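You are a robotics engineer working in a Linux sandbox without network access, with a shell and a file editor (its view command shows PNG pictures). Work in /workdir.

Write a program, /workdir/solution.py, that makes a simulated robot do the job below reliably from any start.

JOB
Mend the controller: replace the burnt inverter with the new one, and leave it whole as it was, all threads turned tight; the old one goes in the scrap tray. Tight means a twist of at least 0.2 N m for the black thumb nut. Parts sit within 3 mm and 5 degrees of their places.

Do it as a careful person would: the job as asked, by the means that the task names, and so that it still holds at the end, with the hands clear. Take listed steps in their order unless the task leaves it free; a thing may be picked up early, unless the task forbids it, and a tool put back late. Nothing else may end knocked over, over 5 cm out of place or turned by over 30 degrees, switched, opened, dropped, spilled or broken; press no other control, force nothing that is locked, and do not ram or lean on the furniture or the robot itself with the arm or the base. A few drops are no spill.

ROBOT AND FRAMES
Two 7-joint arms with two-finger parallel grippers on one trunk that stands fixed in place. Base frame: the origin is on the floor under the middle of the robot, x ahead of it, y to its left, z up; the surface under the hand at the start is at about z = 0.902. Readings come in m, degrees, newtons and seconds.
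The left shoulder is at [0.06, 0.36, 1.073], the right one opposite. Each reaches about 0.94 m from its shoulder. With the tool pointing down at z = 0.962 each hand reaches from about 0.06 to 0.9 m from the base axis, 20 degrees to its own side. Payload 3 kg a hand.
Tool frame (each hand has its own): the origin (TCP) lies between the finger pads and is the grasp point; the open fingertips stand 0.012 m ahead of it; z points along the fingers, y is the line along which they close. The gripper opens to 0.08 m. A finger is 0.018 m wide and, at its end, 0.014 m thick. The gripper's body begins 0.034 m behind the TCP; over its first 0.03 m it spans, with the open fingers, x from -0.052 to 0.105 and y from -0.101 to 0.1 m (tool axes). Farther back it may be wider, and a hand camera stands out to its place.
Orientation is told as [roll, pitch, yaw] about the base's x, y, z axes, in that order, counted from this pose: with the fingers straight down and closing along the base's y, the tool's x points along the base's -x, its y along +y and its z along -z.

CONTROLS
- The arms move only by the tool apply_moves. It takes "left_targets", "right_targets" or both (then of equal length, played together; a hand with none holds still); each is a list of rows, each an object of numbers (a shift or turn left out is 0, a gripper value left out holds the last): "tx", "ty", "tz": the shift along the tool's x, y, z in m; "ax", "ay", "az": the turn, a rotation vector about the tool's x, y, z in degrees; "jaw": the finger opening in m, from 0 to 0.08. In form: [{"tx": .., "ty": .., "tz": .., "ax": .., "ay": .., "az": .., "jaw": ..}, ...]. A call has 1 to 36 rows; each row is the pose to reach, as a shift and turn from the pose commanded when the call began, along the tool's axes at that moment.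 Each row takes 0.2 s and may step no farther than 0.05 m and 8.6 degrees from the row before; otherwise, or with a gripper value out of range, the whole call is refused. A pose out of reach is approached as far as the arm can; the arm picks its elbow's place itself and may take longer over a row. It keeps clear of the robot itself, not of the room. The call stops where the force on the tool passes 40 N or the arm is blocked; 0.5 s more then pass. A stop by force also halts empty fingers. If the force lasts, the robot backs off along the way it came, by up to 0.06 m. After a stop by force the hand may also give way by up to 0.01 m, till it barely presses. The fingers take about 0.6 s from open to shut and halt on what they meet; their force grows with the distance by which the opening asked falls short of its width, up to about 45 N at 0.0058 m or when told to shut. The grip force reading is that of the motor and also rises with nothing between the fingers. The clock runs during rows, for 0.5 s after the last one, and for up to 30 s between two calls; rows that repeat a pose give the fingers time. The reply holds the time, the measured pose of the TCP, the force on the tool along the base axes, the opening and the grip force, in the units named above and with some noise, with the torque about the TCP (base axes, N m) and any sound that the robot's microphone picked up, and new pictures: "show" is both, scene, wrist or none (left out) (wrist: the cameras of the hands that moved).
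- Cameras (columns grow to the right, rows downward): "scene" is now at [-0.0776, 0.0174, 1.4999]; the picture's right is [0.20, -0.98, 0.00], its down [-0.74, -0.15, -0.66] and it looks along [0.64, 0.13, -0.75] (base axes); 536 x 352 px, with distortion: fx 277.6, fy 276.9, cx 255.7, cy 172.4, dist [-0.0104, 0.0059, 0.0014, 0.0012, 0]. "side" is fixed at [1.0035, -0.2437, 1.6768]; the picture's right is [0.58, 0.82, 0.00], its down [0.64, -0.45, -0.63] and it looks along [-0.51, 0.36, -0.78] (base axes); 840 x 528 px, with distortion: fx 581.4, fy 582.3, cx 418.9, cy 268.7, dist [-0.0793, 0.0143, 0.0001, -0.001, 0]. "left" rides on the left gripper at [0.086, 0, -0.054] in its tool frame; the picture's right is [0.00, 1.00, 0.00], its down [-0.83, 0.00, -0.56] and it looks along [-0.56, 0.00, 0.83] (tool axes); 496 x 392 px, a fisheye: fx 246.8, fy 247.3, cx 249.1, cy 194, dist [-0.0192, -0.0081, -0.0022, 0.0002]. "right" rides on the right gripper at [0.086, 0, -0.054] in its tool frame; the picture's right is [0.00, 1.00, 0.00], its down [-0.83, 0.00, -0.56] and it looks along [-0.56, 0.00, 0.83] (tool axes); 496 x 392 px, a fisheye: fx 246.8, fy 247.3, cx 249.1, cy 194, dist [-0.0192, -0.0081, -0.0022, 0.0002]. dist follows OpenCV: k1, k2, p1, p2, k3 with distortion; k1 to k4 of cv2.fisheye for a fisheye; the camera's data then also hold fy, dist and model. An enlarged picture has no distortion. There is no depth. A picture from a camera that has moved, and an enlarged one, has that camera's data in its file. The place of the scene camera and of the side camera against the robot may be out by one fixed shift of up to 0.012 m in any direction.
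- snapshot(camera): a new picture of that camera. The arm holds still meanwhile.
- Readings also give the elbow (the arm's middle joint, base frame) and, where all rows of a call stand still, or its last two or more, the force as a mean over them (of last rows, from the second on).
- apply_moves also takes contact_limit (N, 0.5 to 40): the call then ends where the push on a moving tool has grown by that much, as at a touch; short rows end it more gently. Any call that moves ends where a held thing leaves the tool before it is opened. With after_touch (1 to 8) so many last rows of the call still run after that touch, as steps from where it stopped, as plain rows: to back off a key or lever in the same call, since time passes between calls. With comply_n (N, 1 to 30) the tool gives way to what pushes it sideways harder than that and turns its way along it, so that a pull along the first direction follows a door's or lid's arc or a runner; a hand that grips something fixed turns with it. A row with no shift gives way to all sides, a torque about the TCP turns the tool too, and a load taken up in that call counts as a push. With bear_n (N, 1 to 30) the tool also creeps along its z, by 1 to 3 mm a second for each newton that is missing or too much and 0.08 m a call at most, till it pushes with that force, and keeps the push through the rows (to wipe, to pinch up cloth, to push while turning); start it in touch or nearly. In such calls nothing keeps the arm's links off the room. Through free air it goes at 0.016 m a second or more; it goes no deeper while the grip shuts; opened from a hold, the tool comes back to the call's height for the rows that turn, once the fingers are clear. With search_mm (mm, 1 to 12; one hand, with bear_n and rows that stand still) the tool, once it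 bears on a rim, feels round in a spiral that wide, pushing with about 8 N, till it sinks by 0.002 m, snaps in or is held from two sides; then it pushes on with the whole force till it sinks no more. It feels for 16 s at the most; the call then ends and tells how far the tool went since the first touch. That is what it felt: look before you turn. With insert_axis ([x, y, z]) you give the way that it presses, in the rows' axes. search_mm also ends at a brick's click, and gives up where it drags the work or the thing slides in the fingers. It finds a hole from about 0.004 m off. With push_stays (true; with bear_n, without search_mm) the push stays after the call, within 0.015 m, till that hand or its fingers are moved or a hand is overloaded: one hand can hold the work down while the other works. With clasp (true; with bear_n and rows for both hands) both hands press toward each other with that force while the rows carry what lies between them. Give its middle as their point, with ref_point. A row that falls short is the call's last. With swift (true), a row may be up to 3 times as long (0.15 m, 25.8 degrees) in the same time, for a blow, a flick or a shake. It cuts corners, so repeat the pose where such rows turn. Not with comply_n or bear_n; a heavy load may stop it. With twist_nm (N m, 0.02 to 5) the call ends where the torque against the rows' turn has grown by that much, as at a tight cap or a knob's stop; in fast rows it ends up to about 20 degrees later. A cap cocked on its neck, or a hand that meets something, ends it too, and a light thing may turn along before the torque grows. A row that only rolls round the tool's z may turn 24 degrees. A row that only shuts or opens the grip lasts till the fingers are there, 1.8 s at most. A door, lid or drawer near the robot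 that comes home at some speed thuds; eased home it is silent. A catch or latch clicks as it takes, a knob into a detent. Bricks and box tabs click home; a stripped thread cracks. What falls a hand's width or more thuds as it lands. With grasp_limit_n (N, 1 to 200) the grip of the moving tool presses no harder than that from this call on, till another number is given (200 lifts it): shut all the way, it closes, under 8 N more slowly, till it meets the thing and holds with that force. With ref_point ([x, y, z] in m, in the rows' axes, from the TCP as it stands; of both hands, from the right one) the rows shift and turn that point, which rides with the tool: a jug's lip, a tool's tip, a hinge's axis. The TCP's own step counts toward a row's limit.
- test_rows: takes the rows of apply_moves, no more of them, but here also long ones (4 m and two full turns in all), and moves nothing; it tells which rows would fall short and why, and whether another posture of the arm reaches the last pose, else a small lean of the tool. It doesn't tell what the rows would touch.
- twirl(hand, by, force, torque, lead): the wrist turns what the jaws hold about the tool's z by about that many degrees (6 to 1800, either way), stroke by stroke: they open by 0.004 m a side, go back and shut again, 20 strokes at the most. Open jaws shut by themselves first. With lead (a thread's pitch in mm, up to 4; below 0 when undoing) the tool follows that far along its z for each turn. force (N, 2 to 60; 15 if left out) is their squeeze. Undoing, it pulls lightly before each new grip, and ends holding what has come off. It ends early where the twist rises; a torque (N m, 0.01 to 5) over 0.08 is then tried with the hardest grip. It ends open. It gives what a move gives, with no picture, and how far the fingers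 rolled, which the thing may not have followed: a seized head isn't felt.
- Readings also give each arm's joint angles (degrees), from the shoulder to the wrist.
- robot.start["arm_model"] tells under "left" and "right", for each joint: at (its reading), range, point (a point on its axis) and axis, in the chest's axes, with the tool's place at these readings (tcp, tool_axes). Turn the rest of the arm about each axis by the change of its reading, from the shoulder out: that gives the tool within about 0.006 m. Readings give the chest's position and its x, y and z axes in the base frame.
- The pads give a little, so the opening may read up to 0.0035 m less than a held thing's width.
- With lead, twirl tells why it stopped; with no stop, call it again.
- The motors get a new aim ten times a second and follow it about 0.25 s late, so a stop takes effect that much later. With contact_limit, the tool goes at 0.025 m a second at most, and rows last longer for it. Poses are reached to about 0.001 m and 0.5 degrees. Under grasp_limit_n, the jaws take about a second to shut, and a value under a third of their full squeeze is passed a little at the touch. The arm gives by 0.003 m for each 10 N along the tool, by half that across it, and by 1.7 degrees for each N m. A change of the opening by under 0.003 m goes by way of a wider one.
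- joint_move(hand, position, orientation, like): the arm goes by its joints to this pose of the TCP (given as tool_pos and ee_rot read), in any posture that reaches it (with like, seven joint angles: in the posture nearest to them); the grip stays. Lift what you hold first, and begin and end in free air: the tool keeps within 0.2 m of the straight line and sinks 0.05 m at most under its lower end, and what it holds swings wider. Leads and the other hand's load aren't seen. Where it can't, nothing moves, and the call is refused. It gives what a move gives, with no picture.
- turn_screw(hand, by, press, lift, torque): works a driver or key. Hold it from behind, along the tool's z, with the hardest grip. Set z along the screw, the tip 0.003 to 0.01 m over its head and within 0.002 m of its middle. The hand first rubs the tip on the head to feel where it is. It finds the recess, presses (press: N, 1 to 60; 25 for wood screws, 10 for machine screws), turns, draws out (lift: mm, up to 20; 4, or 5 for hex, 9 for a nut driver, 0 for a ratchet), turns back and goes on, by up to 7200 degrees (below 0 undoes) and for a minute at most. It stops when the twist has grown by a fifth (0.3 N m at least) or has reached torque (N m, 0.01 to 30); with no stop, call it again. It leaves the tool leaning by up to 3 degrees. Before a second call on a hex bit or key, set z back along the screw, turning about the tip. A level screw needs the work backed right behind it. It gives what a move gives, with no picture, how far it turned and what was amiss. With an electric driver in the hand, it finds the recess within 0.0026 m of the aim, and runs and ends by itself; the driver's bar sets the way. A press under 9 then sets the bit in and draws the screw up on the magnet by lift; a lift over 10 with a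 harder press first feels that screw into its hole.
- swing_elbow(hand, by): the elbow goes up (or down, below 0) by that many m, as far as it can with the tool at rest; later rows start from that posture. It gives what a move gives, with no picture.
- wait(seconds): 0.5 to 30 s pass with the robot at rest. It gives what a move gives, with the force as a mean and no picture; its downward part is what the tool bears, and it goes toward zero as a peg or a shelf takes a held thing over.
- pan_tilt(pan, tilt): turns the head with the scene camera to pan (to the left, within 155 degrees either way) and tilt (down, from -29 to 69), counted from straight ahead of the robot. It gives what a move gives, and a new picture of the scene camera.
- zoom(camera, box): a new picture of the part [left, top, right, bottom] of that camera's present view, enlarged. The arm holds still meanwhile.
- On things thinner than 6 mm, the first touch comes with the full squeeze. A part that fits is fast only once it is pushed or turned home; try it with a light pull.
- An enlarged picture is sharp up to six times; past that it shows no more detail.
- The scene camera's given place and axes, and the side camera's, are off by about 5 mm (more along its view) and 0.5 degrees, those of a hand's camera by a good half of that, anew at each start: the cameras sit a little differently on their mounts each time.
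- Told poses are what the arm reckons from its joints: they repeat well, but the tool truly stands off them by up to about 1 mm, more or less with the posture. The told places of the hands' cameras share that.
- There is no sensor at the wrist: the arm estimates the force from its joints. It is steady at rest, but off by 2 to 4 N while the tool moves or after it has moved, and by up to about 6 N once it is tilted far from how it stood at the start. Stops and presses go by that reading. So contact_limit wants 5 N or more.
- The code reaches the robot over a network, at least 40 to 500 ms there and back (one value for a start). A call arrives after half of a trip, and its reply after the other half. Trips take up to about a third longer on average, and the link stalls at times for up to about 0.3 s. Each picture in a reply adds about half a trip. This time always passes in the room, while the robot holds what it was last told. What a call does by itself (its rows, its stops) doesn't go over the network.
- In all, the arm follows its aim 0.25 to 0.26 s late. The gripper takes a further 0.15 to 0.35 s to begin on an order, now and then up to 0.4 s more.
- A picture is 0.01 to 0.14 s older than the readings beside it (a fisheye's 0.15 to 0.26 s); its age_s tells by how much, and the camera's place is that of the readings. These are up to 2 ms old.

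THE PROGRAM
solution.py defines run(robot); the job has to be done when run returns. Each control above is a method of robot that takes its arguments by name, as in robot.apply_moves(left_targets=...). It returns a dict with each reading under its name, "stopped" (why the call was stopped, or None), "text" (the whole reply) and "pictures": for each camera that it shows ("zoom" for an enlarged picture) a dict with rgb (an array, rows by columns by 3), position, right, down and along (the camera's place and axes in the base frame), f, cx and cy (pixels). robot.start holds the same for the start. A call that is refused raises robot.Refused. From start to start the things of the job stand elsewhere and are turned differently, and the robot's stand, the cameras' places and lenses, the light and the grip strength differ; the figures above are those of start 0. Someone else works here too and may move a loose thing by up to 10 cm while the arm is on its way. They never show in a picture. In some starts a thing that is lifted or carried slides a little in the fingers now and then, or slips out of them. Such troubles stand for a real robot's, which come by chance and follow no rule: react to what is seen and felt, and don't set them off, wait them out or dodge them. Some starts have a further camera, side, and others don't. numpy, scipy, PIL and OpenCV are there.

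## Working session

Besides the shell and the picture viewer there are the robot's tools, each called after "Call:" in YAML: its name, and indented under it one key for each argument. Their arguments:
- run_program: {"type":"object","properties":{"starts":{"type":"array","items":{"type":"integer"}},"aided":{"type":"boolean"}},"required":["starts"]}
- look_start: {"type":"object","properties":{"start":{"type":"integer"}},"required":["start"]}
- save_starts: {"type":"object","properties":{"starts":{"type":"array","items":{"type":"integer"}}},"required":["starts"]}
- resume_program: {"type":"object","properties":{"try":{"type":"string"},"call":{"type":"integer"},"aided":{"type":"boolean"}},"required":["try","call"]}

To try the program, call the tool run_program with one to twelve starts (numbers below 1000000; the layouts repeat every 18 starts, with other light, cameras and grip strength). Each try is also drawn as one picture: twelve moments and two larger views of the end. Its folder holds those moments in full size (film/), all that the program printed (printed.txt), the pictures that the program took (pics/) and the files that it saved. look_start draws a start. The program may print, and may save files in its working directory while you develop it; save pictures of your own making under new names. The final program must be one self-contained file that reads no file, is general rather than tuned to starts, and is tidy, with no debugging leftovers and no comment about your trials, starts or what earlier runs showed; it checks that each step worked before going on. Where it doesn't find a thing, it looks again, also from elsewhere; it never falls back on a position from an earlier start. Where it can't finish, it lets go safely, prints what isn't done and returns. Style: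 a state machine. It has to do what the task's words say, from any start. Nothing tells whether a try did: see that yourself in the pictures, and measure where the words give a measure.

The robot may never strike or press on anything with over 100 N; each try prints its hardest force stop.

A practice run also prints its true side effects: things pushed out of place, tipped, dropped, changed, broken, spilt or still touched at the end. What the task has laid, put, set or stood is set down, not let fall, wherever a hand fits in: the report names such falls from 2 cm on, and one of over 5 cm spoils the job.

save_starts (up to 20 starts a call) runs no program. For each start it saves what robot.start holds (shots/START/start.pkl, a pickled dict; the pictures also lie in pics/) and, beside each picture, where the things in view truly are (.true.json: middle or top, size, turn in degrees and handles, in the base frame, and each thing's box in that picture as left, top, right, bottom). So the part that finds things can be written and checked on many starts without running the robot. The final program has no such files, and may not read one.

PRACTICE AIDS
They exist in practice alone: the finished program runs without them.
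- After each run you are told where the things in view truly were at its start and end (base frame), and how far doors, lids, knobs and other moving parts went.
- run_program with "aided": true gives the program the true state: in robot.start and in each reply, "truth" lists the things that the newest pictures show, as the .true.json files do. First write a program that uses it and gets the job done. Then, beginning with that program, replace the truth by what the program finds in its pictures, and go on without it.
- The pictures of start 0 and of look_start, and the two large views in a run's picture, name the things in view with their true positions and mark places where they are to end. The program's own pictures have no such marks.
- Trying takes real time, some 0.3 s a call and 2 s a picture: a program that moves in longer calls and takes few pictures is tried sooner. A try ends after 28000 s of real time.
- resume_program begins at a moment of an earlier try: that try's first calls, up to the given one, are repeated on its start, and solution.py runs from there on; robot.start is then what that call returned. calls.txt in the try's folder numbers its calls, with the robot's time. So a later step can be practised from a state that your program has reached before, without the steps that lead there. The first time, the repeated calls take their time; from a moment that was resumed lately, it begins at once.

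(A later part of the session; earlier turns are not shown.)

```bash
cd /workdir && sed -n 1,300p src/f_job.py
```

```text
# ---------------------------------------------------------------- the job

class State(enum.Enum):
    FIND = "find the things"
    DRAW_NEAR = "bring the controller within reach"
    NUTS_OFF = "take the nuts off"
    COVER_OFF = "take the cover off"
    PULL = "pull the burnt inverter"
    SCRAP = "put the burnt inverter in the scrap tray"
    PLUG = "plug the new inverter in"
    COVER_ON = "put the cover on"
    NUTS_ON = "do the nuts up tight"
    PUT_BACK = "leave the controller in its place"
    RECOVER = "clear the hands and look again"
    DONE = "done"


class Job(Worker):
    """The state machine. Each state does what is still to do of its step, and checks the outcome."""

    PITCH = 1.25 * MM
    STROKE = 240           # a multiple of the 30 degrees between a nut's corners, which the pads' grooves take
    THREAD = 9 * MM        # a nut that has risen this far is free
    NUT_OPENING, STUD_OPENING = 0.036, 0.028
    LIGHT_GRIP = 14        # lets a nut follow its thread between the pads
    TIGHT, TIGHT_ENOUGH = 0.45, 0.3        # N m; well over what is asked, as the reading is coarse
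    PLUG_PUSH = 24
    TRIES = 7

    def __init__(self, robot):
        self.base = Thing("controller", BASE)
        self.cover = Thing("cover", COVER, self.base, pose(UP * 51 * MM))
        self.nuts = [Thing("thumb nut", NUT, self.base, pose(np.array([end * STUD_X, 0, 85]) * MM))
                     for end in (1, -1)]
        self.burnt = Thing("burnt inverter", BURNT, self.base)
        self.sound = Thing("sound inverter", MODULE, self.base)
        self.spare = Thing("new inverter", MODULE, self.base)
        self.tray, self.holder = Thing("scrap tray", TRAY), Thing("spares holder", HOLDER)
        super().__init__(robot, [self.base, self.cover, *self.nuts, self.burnt, self.sound, self.spare,
                                 self.tray, self.holder])
        self.first_pose, self.drawn_by, self.scrapped = None, np.zeros(3), False
        self.machine = {State.FIND: (self.find_things, State.DRAW_NEAR),
                        State.DRAW_NEAR: (self.draw_near, State.NUTS_OFF),
                        State.NUTS_OFF: (self.remove_nuts, State.COVER_OFF),
                        State.COVER_OFF: (self.remove_cover, State.PULL),
                        State.PULL: (self.pull_burnt, State.SCRAP),
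                        State.SCRAP: (self.scrap_burnt, State.PLUG),
                        State.PLUG: (self.fit_spare, State.COVER_ON),
                        State.COVER_ON: (self.fit_cover, State.NUTS_ON),
                        State.NUTS_ON: (self.fit_nuts, State.PUT_BACK),
                        State.PUT_BACK: (self.put_back, State.DONE),
                        State.RECOVER: (self.recover, None)}

    def run(self):
        """Trouble in a step leads to RECOVER, and from there back to that step."""
        state = step = State.FIND
        troubles = collections.Counter()
        while state is not State.DONE and troubles[step] < self.TRIES:
            action, following = self.machine[state]
            try:
                action()
                state = step = following or step
            except (Trouble, ValueError, cv2.error) as trouble:      # the latter two: nothing usable in a picture
                print(f"{state.value}: {trouble}")
                troubles[step] += 1
                state = State.RECOVER
        with contextlib.suppress(Trouble):
            self.clear_hands()
        self.report(step)

    def report(self, step):
        undone = []
        while step is not State.DONE:
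            undone.append(step.value)
            _, step = self.machine[step]
        print("Not done: " + "; ".join(undone) if undone else "The controller is mended.")

    def clear_hands(self):
        for arm in sorted(self.arms, key=lambda arm: arm.load is not None):
            if arm.load:
                with contextlib.suppress(Trouble):
                    self.put_aside(arm)
            if arm.load:
                arm.move(shifted(arm.pose, UP * (Bench.HEIGHT - arm.pose[2, 3])), step=4 * MM, touch=6)
            if apart(arm.pose, arm.parking) > 0.01:
                arm.let_go()
                arm.park()

    def look_round(self):
        needed = [self.cover] + [self.base] * (not self.cover.seated)
        needed += [part for part in (self.spare, *self.nuts) if not part.seated]
        scrap = [self.tray] + [self.burnt] * (self.burnt.seat is not None and not self.burnt.seated)
        if self.scrapped:
            self.survey(needed, also=[self.tray, self.holder])
        else:
            self.survey(needed + scrap, also=[self.holder])

    def work_spots(self):
        """Where the hands will need room."""
        return [self.spare.at, *place(self.base.pose, [(0.1, 0, 0), (-0.1, 0, 0)])]

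    def lay_aside(self, thing):
        """Sees to it that a thing lies on the bench; the cover also has to be clear of the controller."""
        high = thing.kind.bottom(thing.pose) > Bench.HEIGHT + 20 * MM
        near = not BASE.clears(self.base.pose, place(thing.pose, thing.kind.skin), 5 * MM)
        if high or (near and thing is self.cover):
            self.relocate(thing, shun=self.work_spots())

    def is_home(self, thing, aside, above, turned):
        turn = min(angle_between(thing.pose @ flip, thing.home) for flip in (np.eye(4), HALF_TURN))
        return apart(thing.pose, thing.home) < aside and thing.at[2] - thing.home[2, 3] < above and turn < turned

    def in_socket(self, module):
        return self.is_home(module, 8 * MM, 10 * MM, 15)

    def sits_right(self, part):
        return self.is_home(part, 3 * MM, *((1.6 * MM, 2) if part is self.cover else (3 * MM, 5)))

    # the states

    def find_things(self):
        if not self.base.known:
            self.look_round()
        missing = [thing.name for thing in (self.base, self.spare, self.tray) if not thing.known]
        if missing:
            raise Trouble("not to be seen: " + ", ".join(missing))
        self.first_pose = self.base.pose

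    def draw_near(self):
        if not self.in_reach(self.base.pose, 6 * MM):
            goal = next((goal for goal in self.controller_places() if self.in_reach(goal, 12 * MM)), None)
            if goal is None:
                raise Trouble("the controller is out of reach")
            self.shift_controller(goal)

    def remove_nuts(self):
        shun = self.work_spots()
        if plan := self.plan_take(self.cover, self.arms, (), shun)[0]:       # the best spot is kept for the cover
            shun.extend(place(plan.goal, [(x, 0, 0) for x in both_ways(0, 0.055)]))
        for nut in self.nuts:
            if self.on_stud(nut):
                self.put_aside(self.unscrew(nut), shun)
        for nut in self.nuts:
            self.lay_aside(nut)

    def remove_cover(self):
        self.lay_aside(self.cover)

    def pull_burnt(self):
        if self.burnt.seat is None:
            self.tell_modules()
        if not self.in_socket(self.burnt):
            return
        self.burnt.seated = True
        plan = self.plan_pull(self.bench, self.burnt)
        if not plan:
            raise Trouble("the two hands find no room at the controller")
        puller, grip, hold = plan
        helper = self.other(puller)
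        puller.park()
        self.locate(helper, self.base, self.base.pose @ hold)
        self.reach_round(helper, self.base.pose @ hold, self.STUD_OPENING)
        unloaded = helper.force()
        helper.jaws(0)
        if not 3 * MM < helper.width < 11 * MM:
            raise Trouble("the fingers did not close on the stud")
        pressed = helper.press(22, unloaded)
        away = 0.07 * (unit(self.burnt.at - helper.pose[:3, 3]) + unit(puller.shoulder - self.burnt.at))
        puller.travel(shifted(self.burnt.pose @ grip.frame, away))
        self.locate(puller, self.base, self.burnt.pose @ grip.frame)
        self.grasp(puller, self.burnt, grip)
        puller.move(shifted(puller.pose, UP * 18 * MM), step=1.5 * MM)
        helper.ease_off(pressed)
        helper.jaws(self.STUD_OPENING)
        helper.move(helper.pose @ pose((0, 0, -0.06)))
        helper.park()

    def scrap_burnt(self):
        if not any(arm.load for arm in self.arms) and self.in_tray(self.burnt):
            self.scrapped = True
            return
        arm = next((arm for arm in self.arms if arm.load), None) or self.take(self.burnt, self.tray_places())[0]
        if not self.plan_scrap(arm):
            self.put_aside(arm, self.work_spots())
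            arm = self.take(self.burnt, self.tray_places())[0]
        self.locate(arm, self.tray, self.plan_scrap(arm, must=True).goal @ inverse(arm.load_pose))
        self.set_down(arm, self.plan_scrap(arm, must=True).goal)
        self.locate(arm, self.tray, arm.pose)
        self.locate(arm, self.burnt, arm.pose)
        self.scrapped = self.in_tray(self.burnt)
        if not self.scrapped:
            raise Trouble("the burnt inverter is not in the tray")

    def fit_spare(self):
        if self.in_socket(self.spare):
            arm, _ = self.take(self.spare, [self.spare.pose])
            arm.move(shifted(arm.pose, -UP * 18 * MM), step=1.5 * MM, touch=self.PLUG_PUSH)
        else:
            arm, _ = self.take(self.spare, [self.spare.home])
            self.plug_in(arm)
        arm.let_go()
        self.check_home(arm, self.spare)

    def fit_cover(self):
        if not self.sits_right(self.cover):
            arm, _ = self.take(self.cover, [self.cover.home])
            self.locate(arm, self.base, self.cover.home @ inverse(arm.load_pose))
            self.slip_on(arm, self.cover.home, above=25 * MM, within=7 * MM)
            arm.let_go(jostle=True)
            self.check_home(arm, self.cover)
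        self.cover.seated = True

    def fit_nuts(self):
        for nut in self.nuts:
            if not self.on_stud(nut):
                self.start_nut(nut)
            if not nut.seated:
                self.screw_down(nut)

    def put_back(self):
        if length(self.drawn_by) > 0.03 or angle_between(self.base.pose, self.first_pose) > 20:
            self.shift_controller(pose(self.base.at - self.drawn_by, turn_of(self.first_pose)))

    def recover(self):
        self.clear_hands()
        self.look_round()
        if self.first_pose is not None and apart(self.base.pose, shifted(self.first_pose, self.drawn_by)) > 0.02:
            self.draw_near()

    # the controller as a whole

    def in_reach(self, frame, margin):
        """Whether the arms could do their work with the controller there, or a little farther off."""
        base = Thing("controller", BASE)
        base.pose = shifted(frame, (margin, 0, 0))
        modules = [Thing("inverter", BURNT, base, seat) for seat in SOCKETS]
        studs = place(base.pose, np.array([(STUD_X, 0, 125), (-STUD_X, 0, 125)]) * MM)
        return (all(self.handiest(stud).stretch(tool_pose(stud, 0)) < Arm.STRETCH for stud in studs)
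                and all(self.plan_pull(Bench([base, *modules]), module) for module in modules))

    def controller_places(self):
        """Yields free places for the controller, the nearest first."""
        aboard = [self.base] + [thing for thing in self.bench.things if thing.seated]
        aboard += [nut for nut in self.nuts if nut.known and self.on_stud(nut)]
        obstacles = self.bench.obstacles(but=aboard)
        for span, way in itertools.product(np.arange(10, 101, 5) * MM, both_ways(*range(0, 181, 30))):
            goal = shifted(self.base.pose, -span * level((0, 0, 0), way)[:3, 0])
            on_bench = self.bench.look_up(self.bench.top, place(goal, 1.2 * BASE.corners)).all()
            if on_bench and BASE.clears(goal, obstacles, 8 * MM):
                yield goal

    def cover_places(self, shun):
        """Yields other places to which a hand can carry the loose cover, the best first."""
        planner = self.planner(self.cover)
        holds = planner.holds(self.cover.pose)
        for poses in self.bench.free_places(self.cover, COVER.rests, self.arms, self.cover.at, shun, spacing=0.015):
            if plan := planner.carry(holds, poses):
                yield plan.goal

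    def ways_to_take(self, thing, other, frame):
        """The number of ways to take a thing if another were at a pose."""
        actual, other.pose = other.pose, frame
        holds = self.planner(thing).holds(thing.pose)
        other.pose = actual
        return len(holds)

    def make_room(self, thing):
        """Moves the loose cover or the controller, if that gives the hands more ways to take a thing."""
        def helps(other, frame):
            return self.ways_to_take(thing, other, frame) > ways

        ways = self.ways_to_take(thing, self.base, self.base.pose)
        if thing is not self.cover and not self.cover.seated and helps(self.cover, shifted(self.cover.pose, -UP)):
            for goal in self.cover_places([thing.at]):
                if helps(self.cover, goal):
                    self.relocate(self.cover, [goal])
                    return
        for goal in self.controller_places():
            short_of_it = shifted(goal, 8 * MM * unit(self.base.at - goal[:3, 3]))
            if helps(self.base, short_of_it) and helps(self.base, goal) and self.in_reach(goal, 6 * MM):
                self.shift_controller(goal)
                return
        super().make_room(thing)

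    def shift_controller(self, goal):
        """Eases the controller along the bench by its cover or, while it is open, by a stud."""
        handle, target = (self.cover, goal @ self.cover.seat) if self.cover.seated else (self.base, goal)
        plans = [Plan(arm.stretch(handle.pose @ grip.frame) + grip.cost / 50, arm, grip, target)
                 for arm, grip in itertools.product(self.arms, handle.kind.grips)
                 if abs(arm.roll(target @ grip.frame)) < 120
                 and arm.has_room(handle.pose @ grip.frame, opening_for(grip), self.bench.obstacles())]
        if not plans:
            raise Trouble("no hand finds room at the controller")
        _, arm, grip, _ = min(plans, key=lambda plan: plan.cost)
        self.other(arm).park()
        self.locate(arm, handle, handle.pose @ grip.frame)
        self.reach_round(arm, handle.pose @ grip.frame, opening_for(grip))
        arm.jaws(0)
        tool = target @ grip.frame
        tool[2, 3] = arm.pose[2, 3]
```

```bash
cd /workdir && sed -n 300,540p src/f_job.py
```

```text
        tool[2, 3] = arm.pose[2, 3]
        arm.move(shifted(arm.pose, UP * 2 * MM), shifted(tool, UP * 2 * MM), tool, step=3 * MM)
        arm.let_go()
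        self.drawn_by += goal[:3, 3] - self.base.at
        for nut in self.nuts:
            if not nut.seated and nut.known and self.on_stud(nut):
                nut.pose = goal @ inverse(self.base.pose) @ nut.pose
        self.base.pose = goal
        self.locate(arm, handle, tool)

    def check_home(self, arm, part):
        """Measures a part and the controller in the same views."""
        part.pose = part.home
        views = self.close_views(arm, arm.pose, part.at, part.kind.radius + 30 * MM, [part, self.base])
        if self.refit(part, part.home, views, 3):
            for view in views:
                view.blockers.append((part.kind, part.pose))
            self.refit(self.base, self.base.pose, views, 2)
            if self.sits_right(part):
                part.seated = True
                return
        raise Trouble(f"the {part.name} does not sit in its place")

    def slip_on(self, arm, goal, above, within, push=6):
        """Lowers the load from just above its goal till it is nearly there, trying round about if need be."""
        arm.travel(goal @ inverse(arm.load_pose))
        if not arm.measure_load(arm.load.kind.likeness):
            raise Trouble(f"the {arm.load.name} is not seen in the fingers as it should be")
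        arm.travel(goal @ inverse(arm.load_pose))
        arm.lower(shifted(goal, UP * above) @ inverse(arm.load_pose))
        for offset in ((0, 0), *disc(3.2, sides=6)):
            arm.measure_load(0.4)       # down here a stud may be in the way
            tool = goal @ pose(np.append(offset, 0) * MM) @ inverse(arm.load_pose)
            arm.settle(shifted(tool, UP * above), 0.3 * MM)
            if arm.push_down(tool, within, push):
                return
            arm.move(shifted(tool, UP * above))
        raise Trouble(f"the {arm.load.name} does not go into its place")

    # the inverters

    def tell_modules(self):
        """Sees which inverter is the burnt one, and which way the sound one's label reads."""
        arm = self.handiest(self.base.at)
        self.other(arm).park()
        tools = [self.base.pose @ tool_pose(UP * 0.14, yaw, lean) for yaw in (90, -90) for lean in (0, 15, 30)]
        views = self.locate(arm, self.base, min(tools, key=arm.strain))
        scorch = [likeness(BURNT, self.base.pose @ seat, 1, views) for seat in SOCKETS]
        if abs(scorch[0] - scorch[1]) < 0.2:
            raise Trouble("it is not clear which inverter is burnt")
        self.burnt.seat, self.sound.seat = SOCKETS if scorch[0] > scorch[1] else SOCKETS[::-1]
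        self.spare.seat = self.burnt.seat
        self.burnt.seated = self.sound.seated = True
        self.lettering = label_patch(views[0], self.sound.pose)

    def plan_pull(self, bench, module):
        """The arm and grip for an inverter, and the other hand's hold on a stud, well apart; or None."""
        base = module.carrier.pose
        high_grips = [grip for grip in module.kind.grips if hand_shape(55).bottom(grip.frame) > -12 * MM]
        pulls = Planner(bench, module, itertools.product(self.arms, high_grips)).holds(module.pose)
        holds = [tool_pose(np.array([end * STUD_X, 0, STUD_TOP - 11]) * MM, yaw, lean)
                 for end in (1, -1) for yaw in range(0, 360, 15) for lean in (-50, -40, -30, 30, 40, 50)]
        options = []
        for helper in self.arms:
            easy = [(helper.strain(base @ hold), hold) for hold in holds]
            easy = [(strain, hold, helper.skeleton(base @ hold)) for strain, hold in easy if strain < np.inf]
            for pull in (pull for pull in pulls if pull.arm is not helper):
                tool = module.pose @ pull.grip.frame
                bones = np.vstack([pull.arm.skeleton(stop) for stop in (tool, pull.arm.raised(tool))])
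                gaps = [(distance.cdist(bones, others).min(), strain, hold) for strain, hold, others in easy]
                options += [(pull.cost + strain / 2 - 30 * gap, pull, hold)
                            for gap, strain, hold in gaps if gap > Arm.GAP]
        for _, pull, hold in sorted(options, key=lambda option: option[0]):
            beside = [(hand_shape(55), shifted(module.pose @ pull.grip.frame, UP * rise)) for rise in (0, 0.03, 0.06)]
            if self.other(pull.arm).has_room(base @ hold, self.STUD_OPENING, bench.obstacles(), beside):
                return pull.arm, pull.grip, hold
        return None

    def tray_places(self):
        floor = [place(self.tray.pose, np.array([x, 0, -13]) * MM) for x in (0, 20, -20)]
        return [BURNT.resting(BURNT.rests[0], spot, yaw) for spot in floor for yaw in range(0, 360, 30)]

    def plan_scrap(self, arm, must=False):
        holds = [Plan(0, arm, Grip(inverse(arm.load_pose), arm.width), arm.pose @ arm.load_pose)]
        plan = Planner(self.bench, self.burnt, []).carry(holds, self.tray_places())
        if must and not plan:
            raise Trouble("the scrap tray is out of reach")
        return plan

    def in_tray(self, thing):
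        return (abs(place(inverse(self.tray.pose), thing.at)) < np.array([58, 48, 18]) * MM).all()

    def plug_in(self, arm):
        socket = self.spare.home
        views = self.close_views(arm, socket @ inverse(arm.load_pose), socket[:3, 3] - UP * 12 * MM, 0.06, [self.base])
        if not self.refit(self.base, self.base.pose, views, 3):
            raise Trouble("the controller is not where it was")
        self.slip_on(arm, self.spare.home, above=14 * MM, within=4.5 * MM, push=self.PLUG_PUSH)

    # the thumb nuts

    def on_stud(self, nut):
        height = nut.at[2] - nut.home[2, 3]
        return apart(nut.pose, nut.home) < 10 * MM and -8 * MM < height < 12 * MM and nut.pose[2, 2] > 0.9

    def nut_tool(self, arm, nut, way):
        """The upright grasp on two corners of a nut from which a stroke in this way begins."""
        yaw = arm.middle_yaw(nut.at) - way * self.STROKE / 2
        height = max(0.0, nut.home[2, 3] - nut.at[2]) + 8 * MM
        return tool_pose(nut.at + UP * height, yaw + wrap(heading(nut.pose[:, 0]) - yaw, 30))

    def locate_nut(self, arm, nut, tool):
        """Measures the cover and a nut on its stud in the same views."""
        views = self.close_views(arm, tool, nut.at, 40 * MM, [self.base, self.cover, nut])
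        offset = inverse(self.cover.pose) @ nut.pose
        if not (self.refit(self.cover, self.cover.pose, views, 3)
                and self.refit(nut, self.cover.pose @ offset, views, 2) and self.on_stud(nut)):
            raise Trouble("the nut is not where it was")

    def reach_nut(self, nut, way):
        arm = self.handiest(nut.at)
        self.other(arm).park()
        nut.unseat()
        self.locate_nut(arm, nut, self.nut_tool(arm, nut, way))
        self.reach_round(arm, self.nut_tool(arm, nut, way), self.NUT_OPENING + 5 * MM)
        return arm

    def stroke(self, arm, back, turn, rise, grip):
        """Opens, rolls back, grips, and turns; angles count anticlockwise from above."""
        rows = [row(STILL, jaw=self.NUT_OPENING)] * bool(back)
        rows += [row((0, 0, 0, 0, 0, -yaw)) for yaw in rolls(0, back)]
        rows += [row((0, 0, 0, 0, 0, -back), jaw=0.0)]
        rows += [row((0, 0, -rise * (yaw - back) / turn, 0, 0, -yaw)) for yaw in rolls(back, back + turn)]
        arm.play(rows, grasp_limit_n=grip)
        if abs(arm.width - 24.5 * MM) > 3 * MM:
            raise Trouble("the fingers did not close on the nut")

    def grip_hard(self, arm):
        """Grips a nut hard and presses on it, so that the controller does not turn along."""
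        unloaded = arm.force()
        self.stroke(arm, 0, 0, 0, FULL_GRIP)
        return arm.press(18, unloaded)

    def unscrew(self, nut):
        """Ends with the nut in the hand, above its stud. One that is nearly off is tried before any stroke."""
        arm = self.reach_nut(nut, 1)
        lead, risen = self.PITCH * self.STROKE / 360, max(0.0, nut.at[2] - nut.home[2, 3])
        back, needed, top = 0, 0, arm.pose[2, 3] - risen + self.THREAD
        if risen < self.THREAD - 3.5 * MM:
            back, needed = 90, int((self.THREAD - max(0.0, risen - 1.5 * MM)) / lead) + 1
            pressed = self.grip_hard(arm)
            arm.play([row((0, 0, 0, 0, 0, -yaw)) for yaw in range(6, back + 1, 6)])
            arm.ease_off(pressed)
        for strokes in (needed, 1, 1, 2):
            for _ in range(strokes):
                self.stroke(arm, -back, self.STROKE, np.clip(top - arm.pose[2, 3], 0, lead), self.LIGHT_GRIP)
                back = self.STROKE
            if self.comes_free(arm, nut):
                arm.seize(nut, NUT.grips[0])
                arm.rise()
                return arm
        raise Trouble("the nut does not come off its stud")

    def cover_in_sight(self, arm, nut, spread=(3, 3, 0, 0, 0, 3)):
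        """Where the cover seems to be, from the hand that holds a nut; it may have turned about that."""
        blockers = self.bench.solids(but=[self.cover, self.base, nut]) + [(NUT, arm.pose @ inverse(NUT.grips[0].frame))]
        views = arm.zoom((nut.at + self.cover.at) / 2, 0.07, blockers)
        turned = [level(nut.at, yaw) @ shifted(self.cover.pose, -nut.at) for yaw in (-18, -12, -6, 6)]
        return best_fit(COVER, around(self.cover.pose, 7 * MM) + turned, views, spread)[0]

    def comes_free(self, arm, nut):
        """Lifts a nut a little while turning it on; if it is held back or the cover follows, lowers it again."""
        def seat_height():
            return (self.cover_in_sight(arm, nut, (3, 3, 4, 2, 2, 3)) @ inverse(self.cover.seat) @ nut.seat)[2, 3]

        arm.jaws(0)
        start, before = arm.pose, seat_height()
        arm.move(nudged(start, (0, 0, 8 * MM, 0, 0, 15)), step=MM, touch=8)
        if arm.pose[2, 3] > start[2, 3] + 5 * MM and seat_height() < before + 2.5 * MM:
            return True
        arm.move(start, step=2 * MM)
        arm.jaws(self.NUT_OPENING)
        arm.settle(start)
        return False

    def start_nut(self, nut):
        """Slips a nut over its stud's tip, down to the thread."""
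        arm, goal = self.take(nut, [nut.home @ level((0, 0, 0), yaw) for yaw in CORNERS])
        tip = shifted(nut.home, UP * 11 * MM)
        views = self.close_views(arm, shifted(goal, UP * 0.045) @ inverse(arm.load_pose), tip[:3, 3], 35 * MM,
                                 [self.base, self.cover])
        if not self.refit(self.cover, self.cover.pose, views, 2):
            raise Trouble("the controller is not where it was")
        tip, _ = fit_edges(STUD, tip, views, (0.6, 0.6, 0.4, 0, 0, 0))
        goal[:3, 3] = tip[:3, 3] - UP * 4 * MM
        self.slip_on(arm, goal, above=15 * MM, within=5 * MM, push=5)
        arm.let_go()

    def screw_down(self, nut):
        """Runs a nut down lightly to just over the cover, and then turns it tight."""
        arm = self.reach_nut(nut, -1)
        loose_turn = 360 * (nut.at[2] - nut.home[2, 3] - 0.9 * MM) / self.PITCH
        back = 0
        while loose_turn > 30:
            turn = min(self.STROKE, loose_turn)
            self.stroke(arm, back, -turn, -self.PITCH * turn / 360, self.LIGHT_GRIP)
            back, loose_turn = turn, loose_turn - turn
        tight = any(self.tighten(arm, nut, back) for back in (back, *[self.STROKE] * 3))
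        arm.let_go()
        nut.pose = nut.home
        self.locate_nut(arm, nut, arm.pose)
        if not tight or nut.at[2] - nut.home[2, 3] > 1.5 * MM:
            raise Trouble("the nut is not tight on the cover")
        nut.seated = True

    def tighten(self, arm, nut, back):
        """One stroke in small steps with the hardest grip; tells whether the nut twice felt tight in it.

        The lower twist has to do once the nut's corners wedge the pads apart, or the cover turns along.
        """
        arm.play([row(STILL, jaw=self.NUT_OPENING)] + [row((0, 0, 0, 0, 0, -yaw)) for yaw in rolls(0, back)])
        step = self.STROKE / 36
        untwisted = np.mean([arm.twist(roll) for roll in (-step, step) * 4])
        pressed = self.grip_hard(arm)
        cover, narrowest, twists, signs = self.cover_in_sight(arm, nut), arm.width, [0.0], 0
        while signs < 2 and len(twists) <= 36:
            twists.append(arm.twist(step, self.PITCH * step / 360) - untwisted)
            twist, narrowest = np.mean(twists[-2:]), min(narrowest, arm.width)
            if twist > self.TIGHT or twist > self.TIGHT_ENOUGH and (
                    arm.width > narrowest + 0.6 * MM or angle_between(cover, self.cover_in_sight(arm, nut)) > 2.5):
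                signs += 1
        arm.ease_off(pressed)
        return signs == 2


def run(robot):
    Job(robot).run()
```

View /workdir/runs/045_start274/film.png

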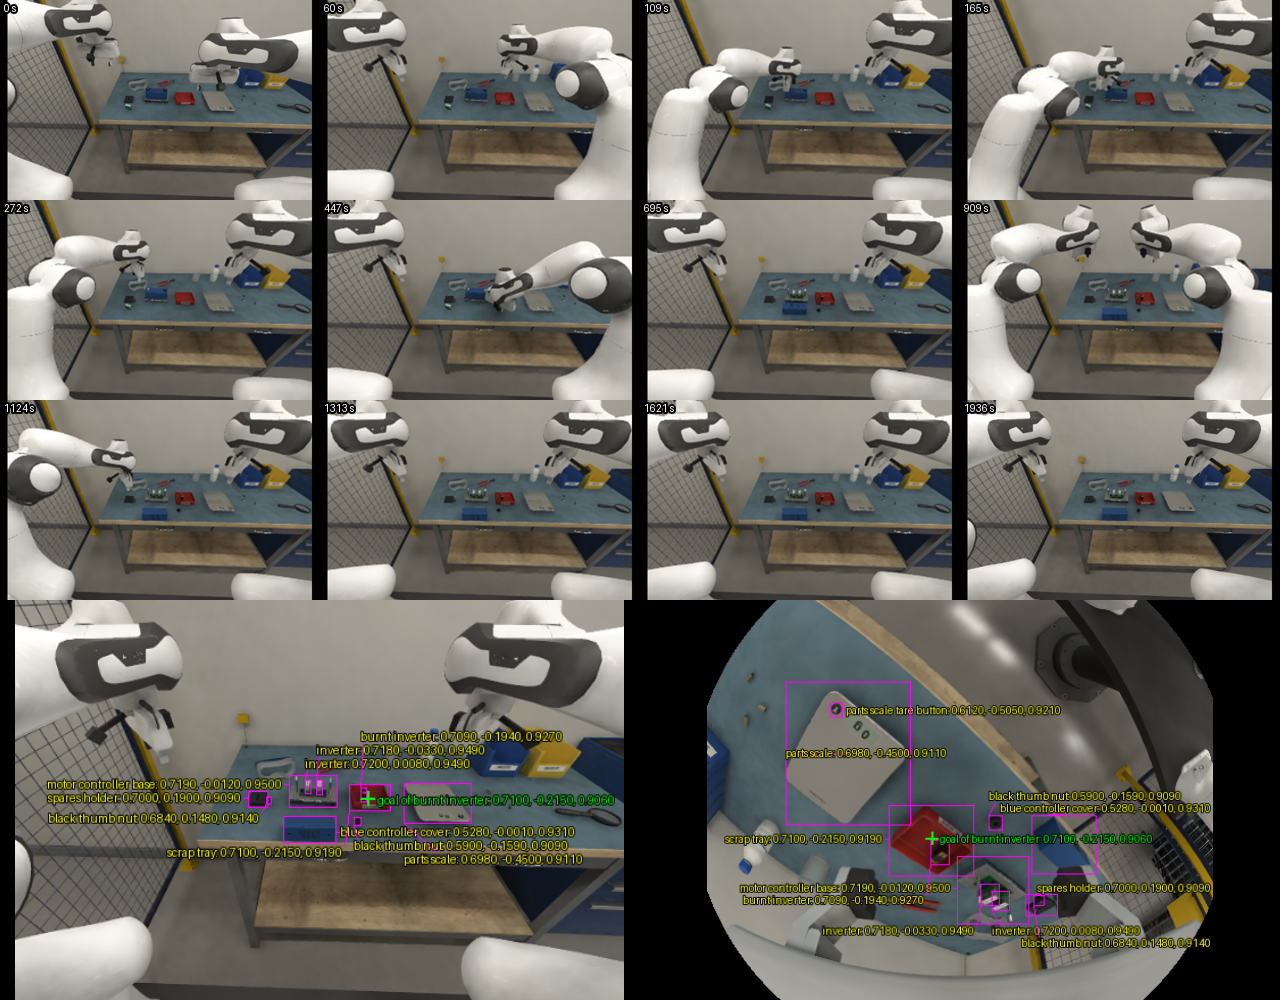

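```bash
cd /workdir && cat mont.py; grep -n -i "left the\|slip\|thud" runs/045_start274/calls.txt | head; sed -n 335,380p runs/045_start274/calls.txt | cut -c1-220; ls runs/045_start274/pics/*.png | sed -n 70,130p | xargs -n1 basename | tr '\n' ' '
```

```text
import sys
from PIL import Image, ImageDraw
out=sys.argv[1]; cols=int(sys.argv[2]); w=int(sys.argv[3]); fs=sys.argv[4:]
ims=[Image.open(f).convert('RGB') for f in fs]
h=max(int(i.height*w/i.width) for i in ims)
M=Image.new('RGB',(w*cols,h*((len(ims)+cols-1)//cols)))
for k,i in enumerate(ims):
    j=i.resize((w,int(i.height*w/i.width)),Image.LANCZOS); ImageDraw.Draw(j).text((2,2),'/'.join(fs[k].split('/')[-3:]).replace('pics/',''),fill=(255,255,0))
    M.paste(j,(w*(k%cols),h*(k//cols)))
M.save(out)
335 774.3 s apply_moves
336 774.6 s zoom
337 777.9 s apply_moves
338 778.1 s zoom
339 780.1 s apply_moves
340 780.3 s zoom
341 783.8 s apply_moves
342 787.7 s apply_moves
343 788.0 s zoom
344 789.9 s apply_moves
345 790.1 s zoom
346 794.0 s apply_moves
347 798.3 s apply_moves
348 798.5 s zoom
349 800.5 s apply_moves
350 800.7 s zoom
351 811.6 s apply_moves
352 816.1 s apply_moves
353 816.4 s zoom
354 818.3 s apply_moves
355 818.5 s zoom
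356 823.8 s apply_moves
357 827.1 s apply_moves
358 827.4 s snapshot
359 830.8 s apply_moves
360 831.1 s snapshot
361 835.0 s apply_moves
362 835.2 s snapshot
363 839.1 s apply_moves
364 839.3 s snapshot
365 845.8 s apply_moves
366 846.0 s snapshot
367 852.5 s apply_moves
368 852.8 s snapshot
369 858.1 s apply_moves
370 862.1 s apply_moves
371 862.3 s zoom
372 864.2 s apply_moves
373 864.4 s zoom
374 868.1 s apply_moves
375 868.3 s zoom
376 870.2 s apply_moves
377 870.5 s zoom
378 875.4 s apply_moves
379 875.7 s zoom
380 877.5 s apply_moves
297_zoom.png 300_zoom.png 302_zoom.png 305_zoom.png 307_zoom.png 316_zoom.png 318_zoom.png 320_zoom.png 323_zoom.png 333_zoom.png 335_zoom.png 339_zoom.png 342_zoom.png 354_left.png 358_right.png 360_left.png 362_right.png 365_zoom.png 367_zoom.png 369_zoom.png 371_zoom.png 373_zoom.png 375_zoom.png 377_zoom.png 379_zoom.png 381_zoom.png 384_zoom.png 386_zoom.png 388_zoom.png 391_zoom.png 393_zoom.png 396_zoom.png 398_zoom.png 402_zoom.png 404_zoom.png 407_left.png 409_right.png 411_left.png 413_right.png 415_left.png 417_right.png 421_zoom.png 423_zoom.png 425_zoom.png 427_zoom.png 429_zoom.png 431_zoom.png 434_zoom.png 436_zoom.png 439_left.png 442_right.png 444_left.png 446_right.png 449_zoom.png 451_zoom.png 453_zoom.png 455_zoom.png 457_zoom.png 459_zoom.png 461_zoom.png 463_zoom.png 
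```

```bash
cd /workdir && P=runs/045_start274/pics; python mont.py v/m.png 4 380 $P/333_zoom.png $P/335_zoom.png $P/339_zoom.png $P/342_zoom.png $P/354_left.png $P/358_right.png $P/360_left.png $P/362_right.png $P/365_zoom.png $P/367_zoom.png $P/396_zoom.png $P/398_zoom.png; sed -n 290,330p runs/045_start274/calls.txt | tr '\n' ';'
```

```text
290 685.6 s zoom;291 694.9 s apply_moves;292 699.4 s apply_moves;293 699.7 s zoom;294 701.1 s swing_elbow;295 702.9 s apply_moves;296 703.1 s zoom;297 705.9 s apply_moves;298 707.3 s apply_moves;299 711.7 s apply_moves;300 713.5 s apply_moves;301 717.0 s apply_moves;302 718.3 s apply_moves;303 719.5 s apply_moves;304 721.2 s apply_moves;305 724.2 s apply_moves;306 725.5 s apply_moves;307 729.3 s apply_moves;308 729.5 s snapshot;309 731.4 s apply_moves;310 735.1 s apply_moves;311 735.4 s snapshot;312 738.2 s apply_moves;313 738.5 s snapshot;314 741.4 s apply_moves;315 741.6 s snapshot;316 744.1 s apply_moves;317 747.9 s apply_moves;318 748.1 s zoom;319 750.0 s apply_moves;320 750.3 s zoom;321 754.1 s apply_moves;322 754.4 s zoom;323 756.2 s apply_moves;324 756.5 s zoom;325 759.8 s apply_moves;326 760.0 s zoom;327 761.9 s apply_moves;328 762.2 s zoom;329 766.1 s apply_moves;330 766.3 s zoom;
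```

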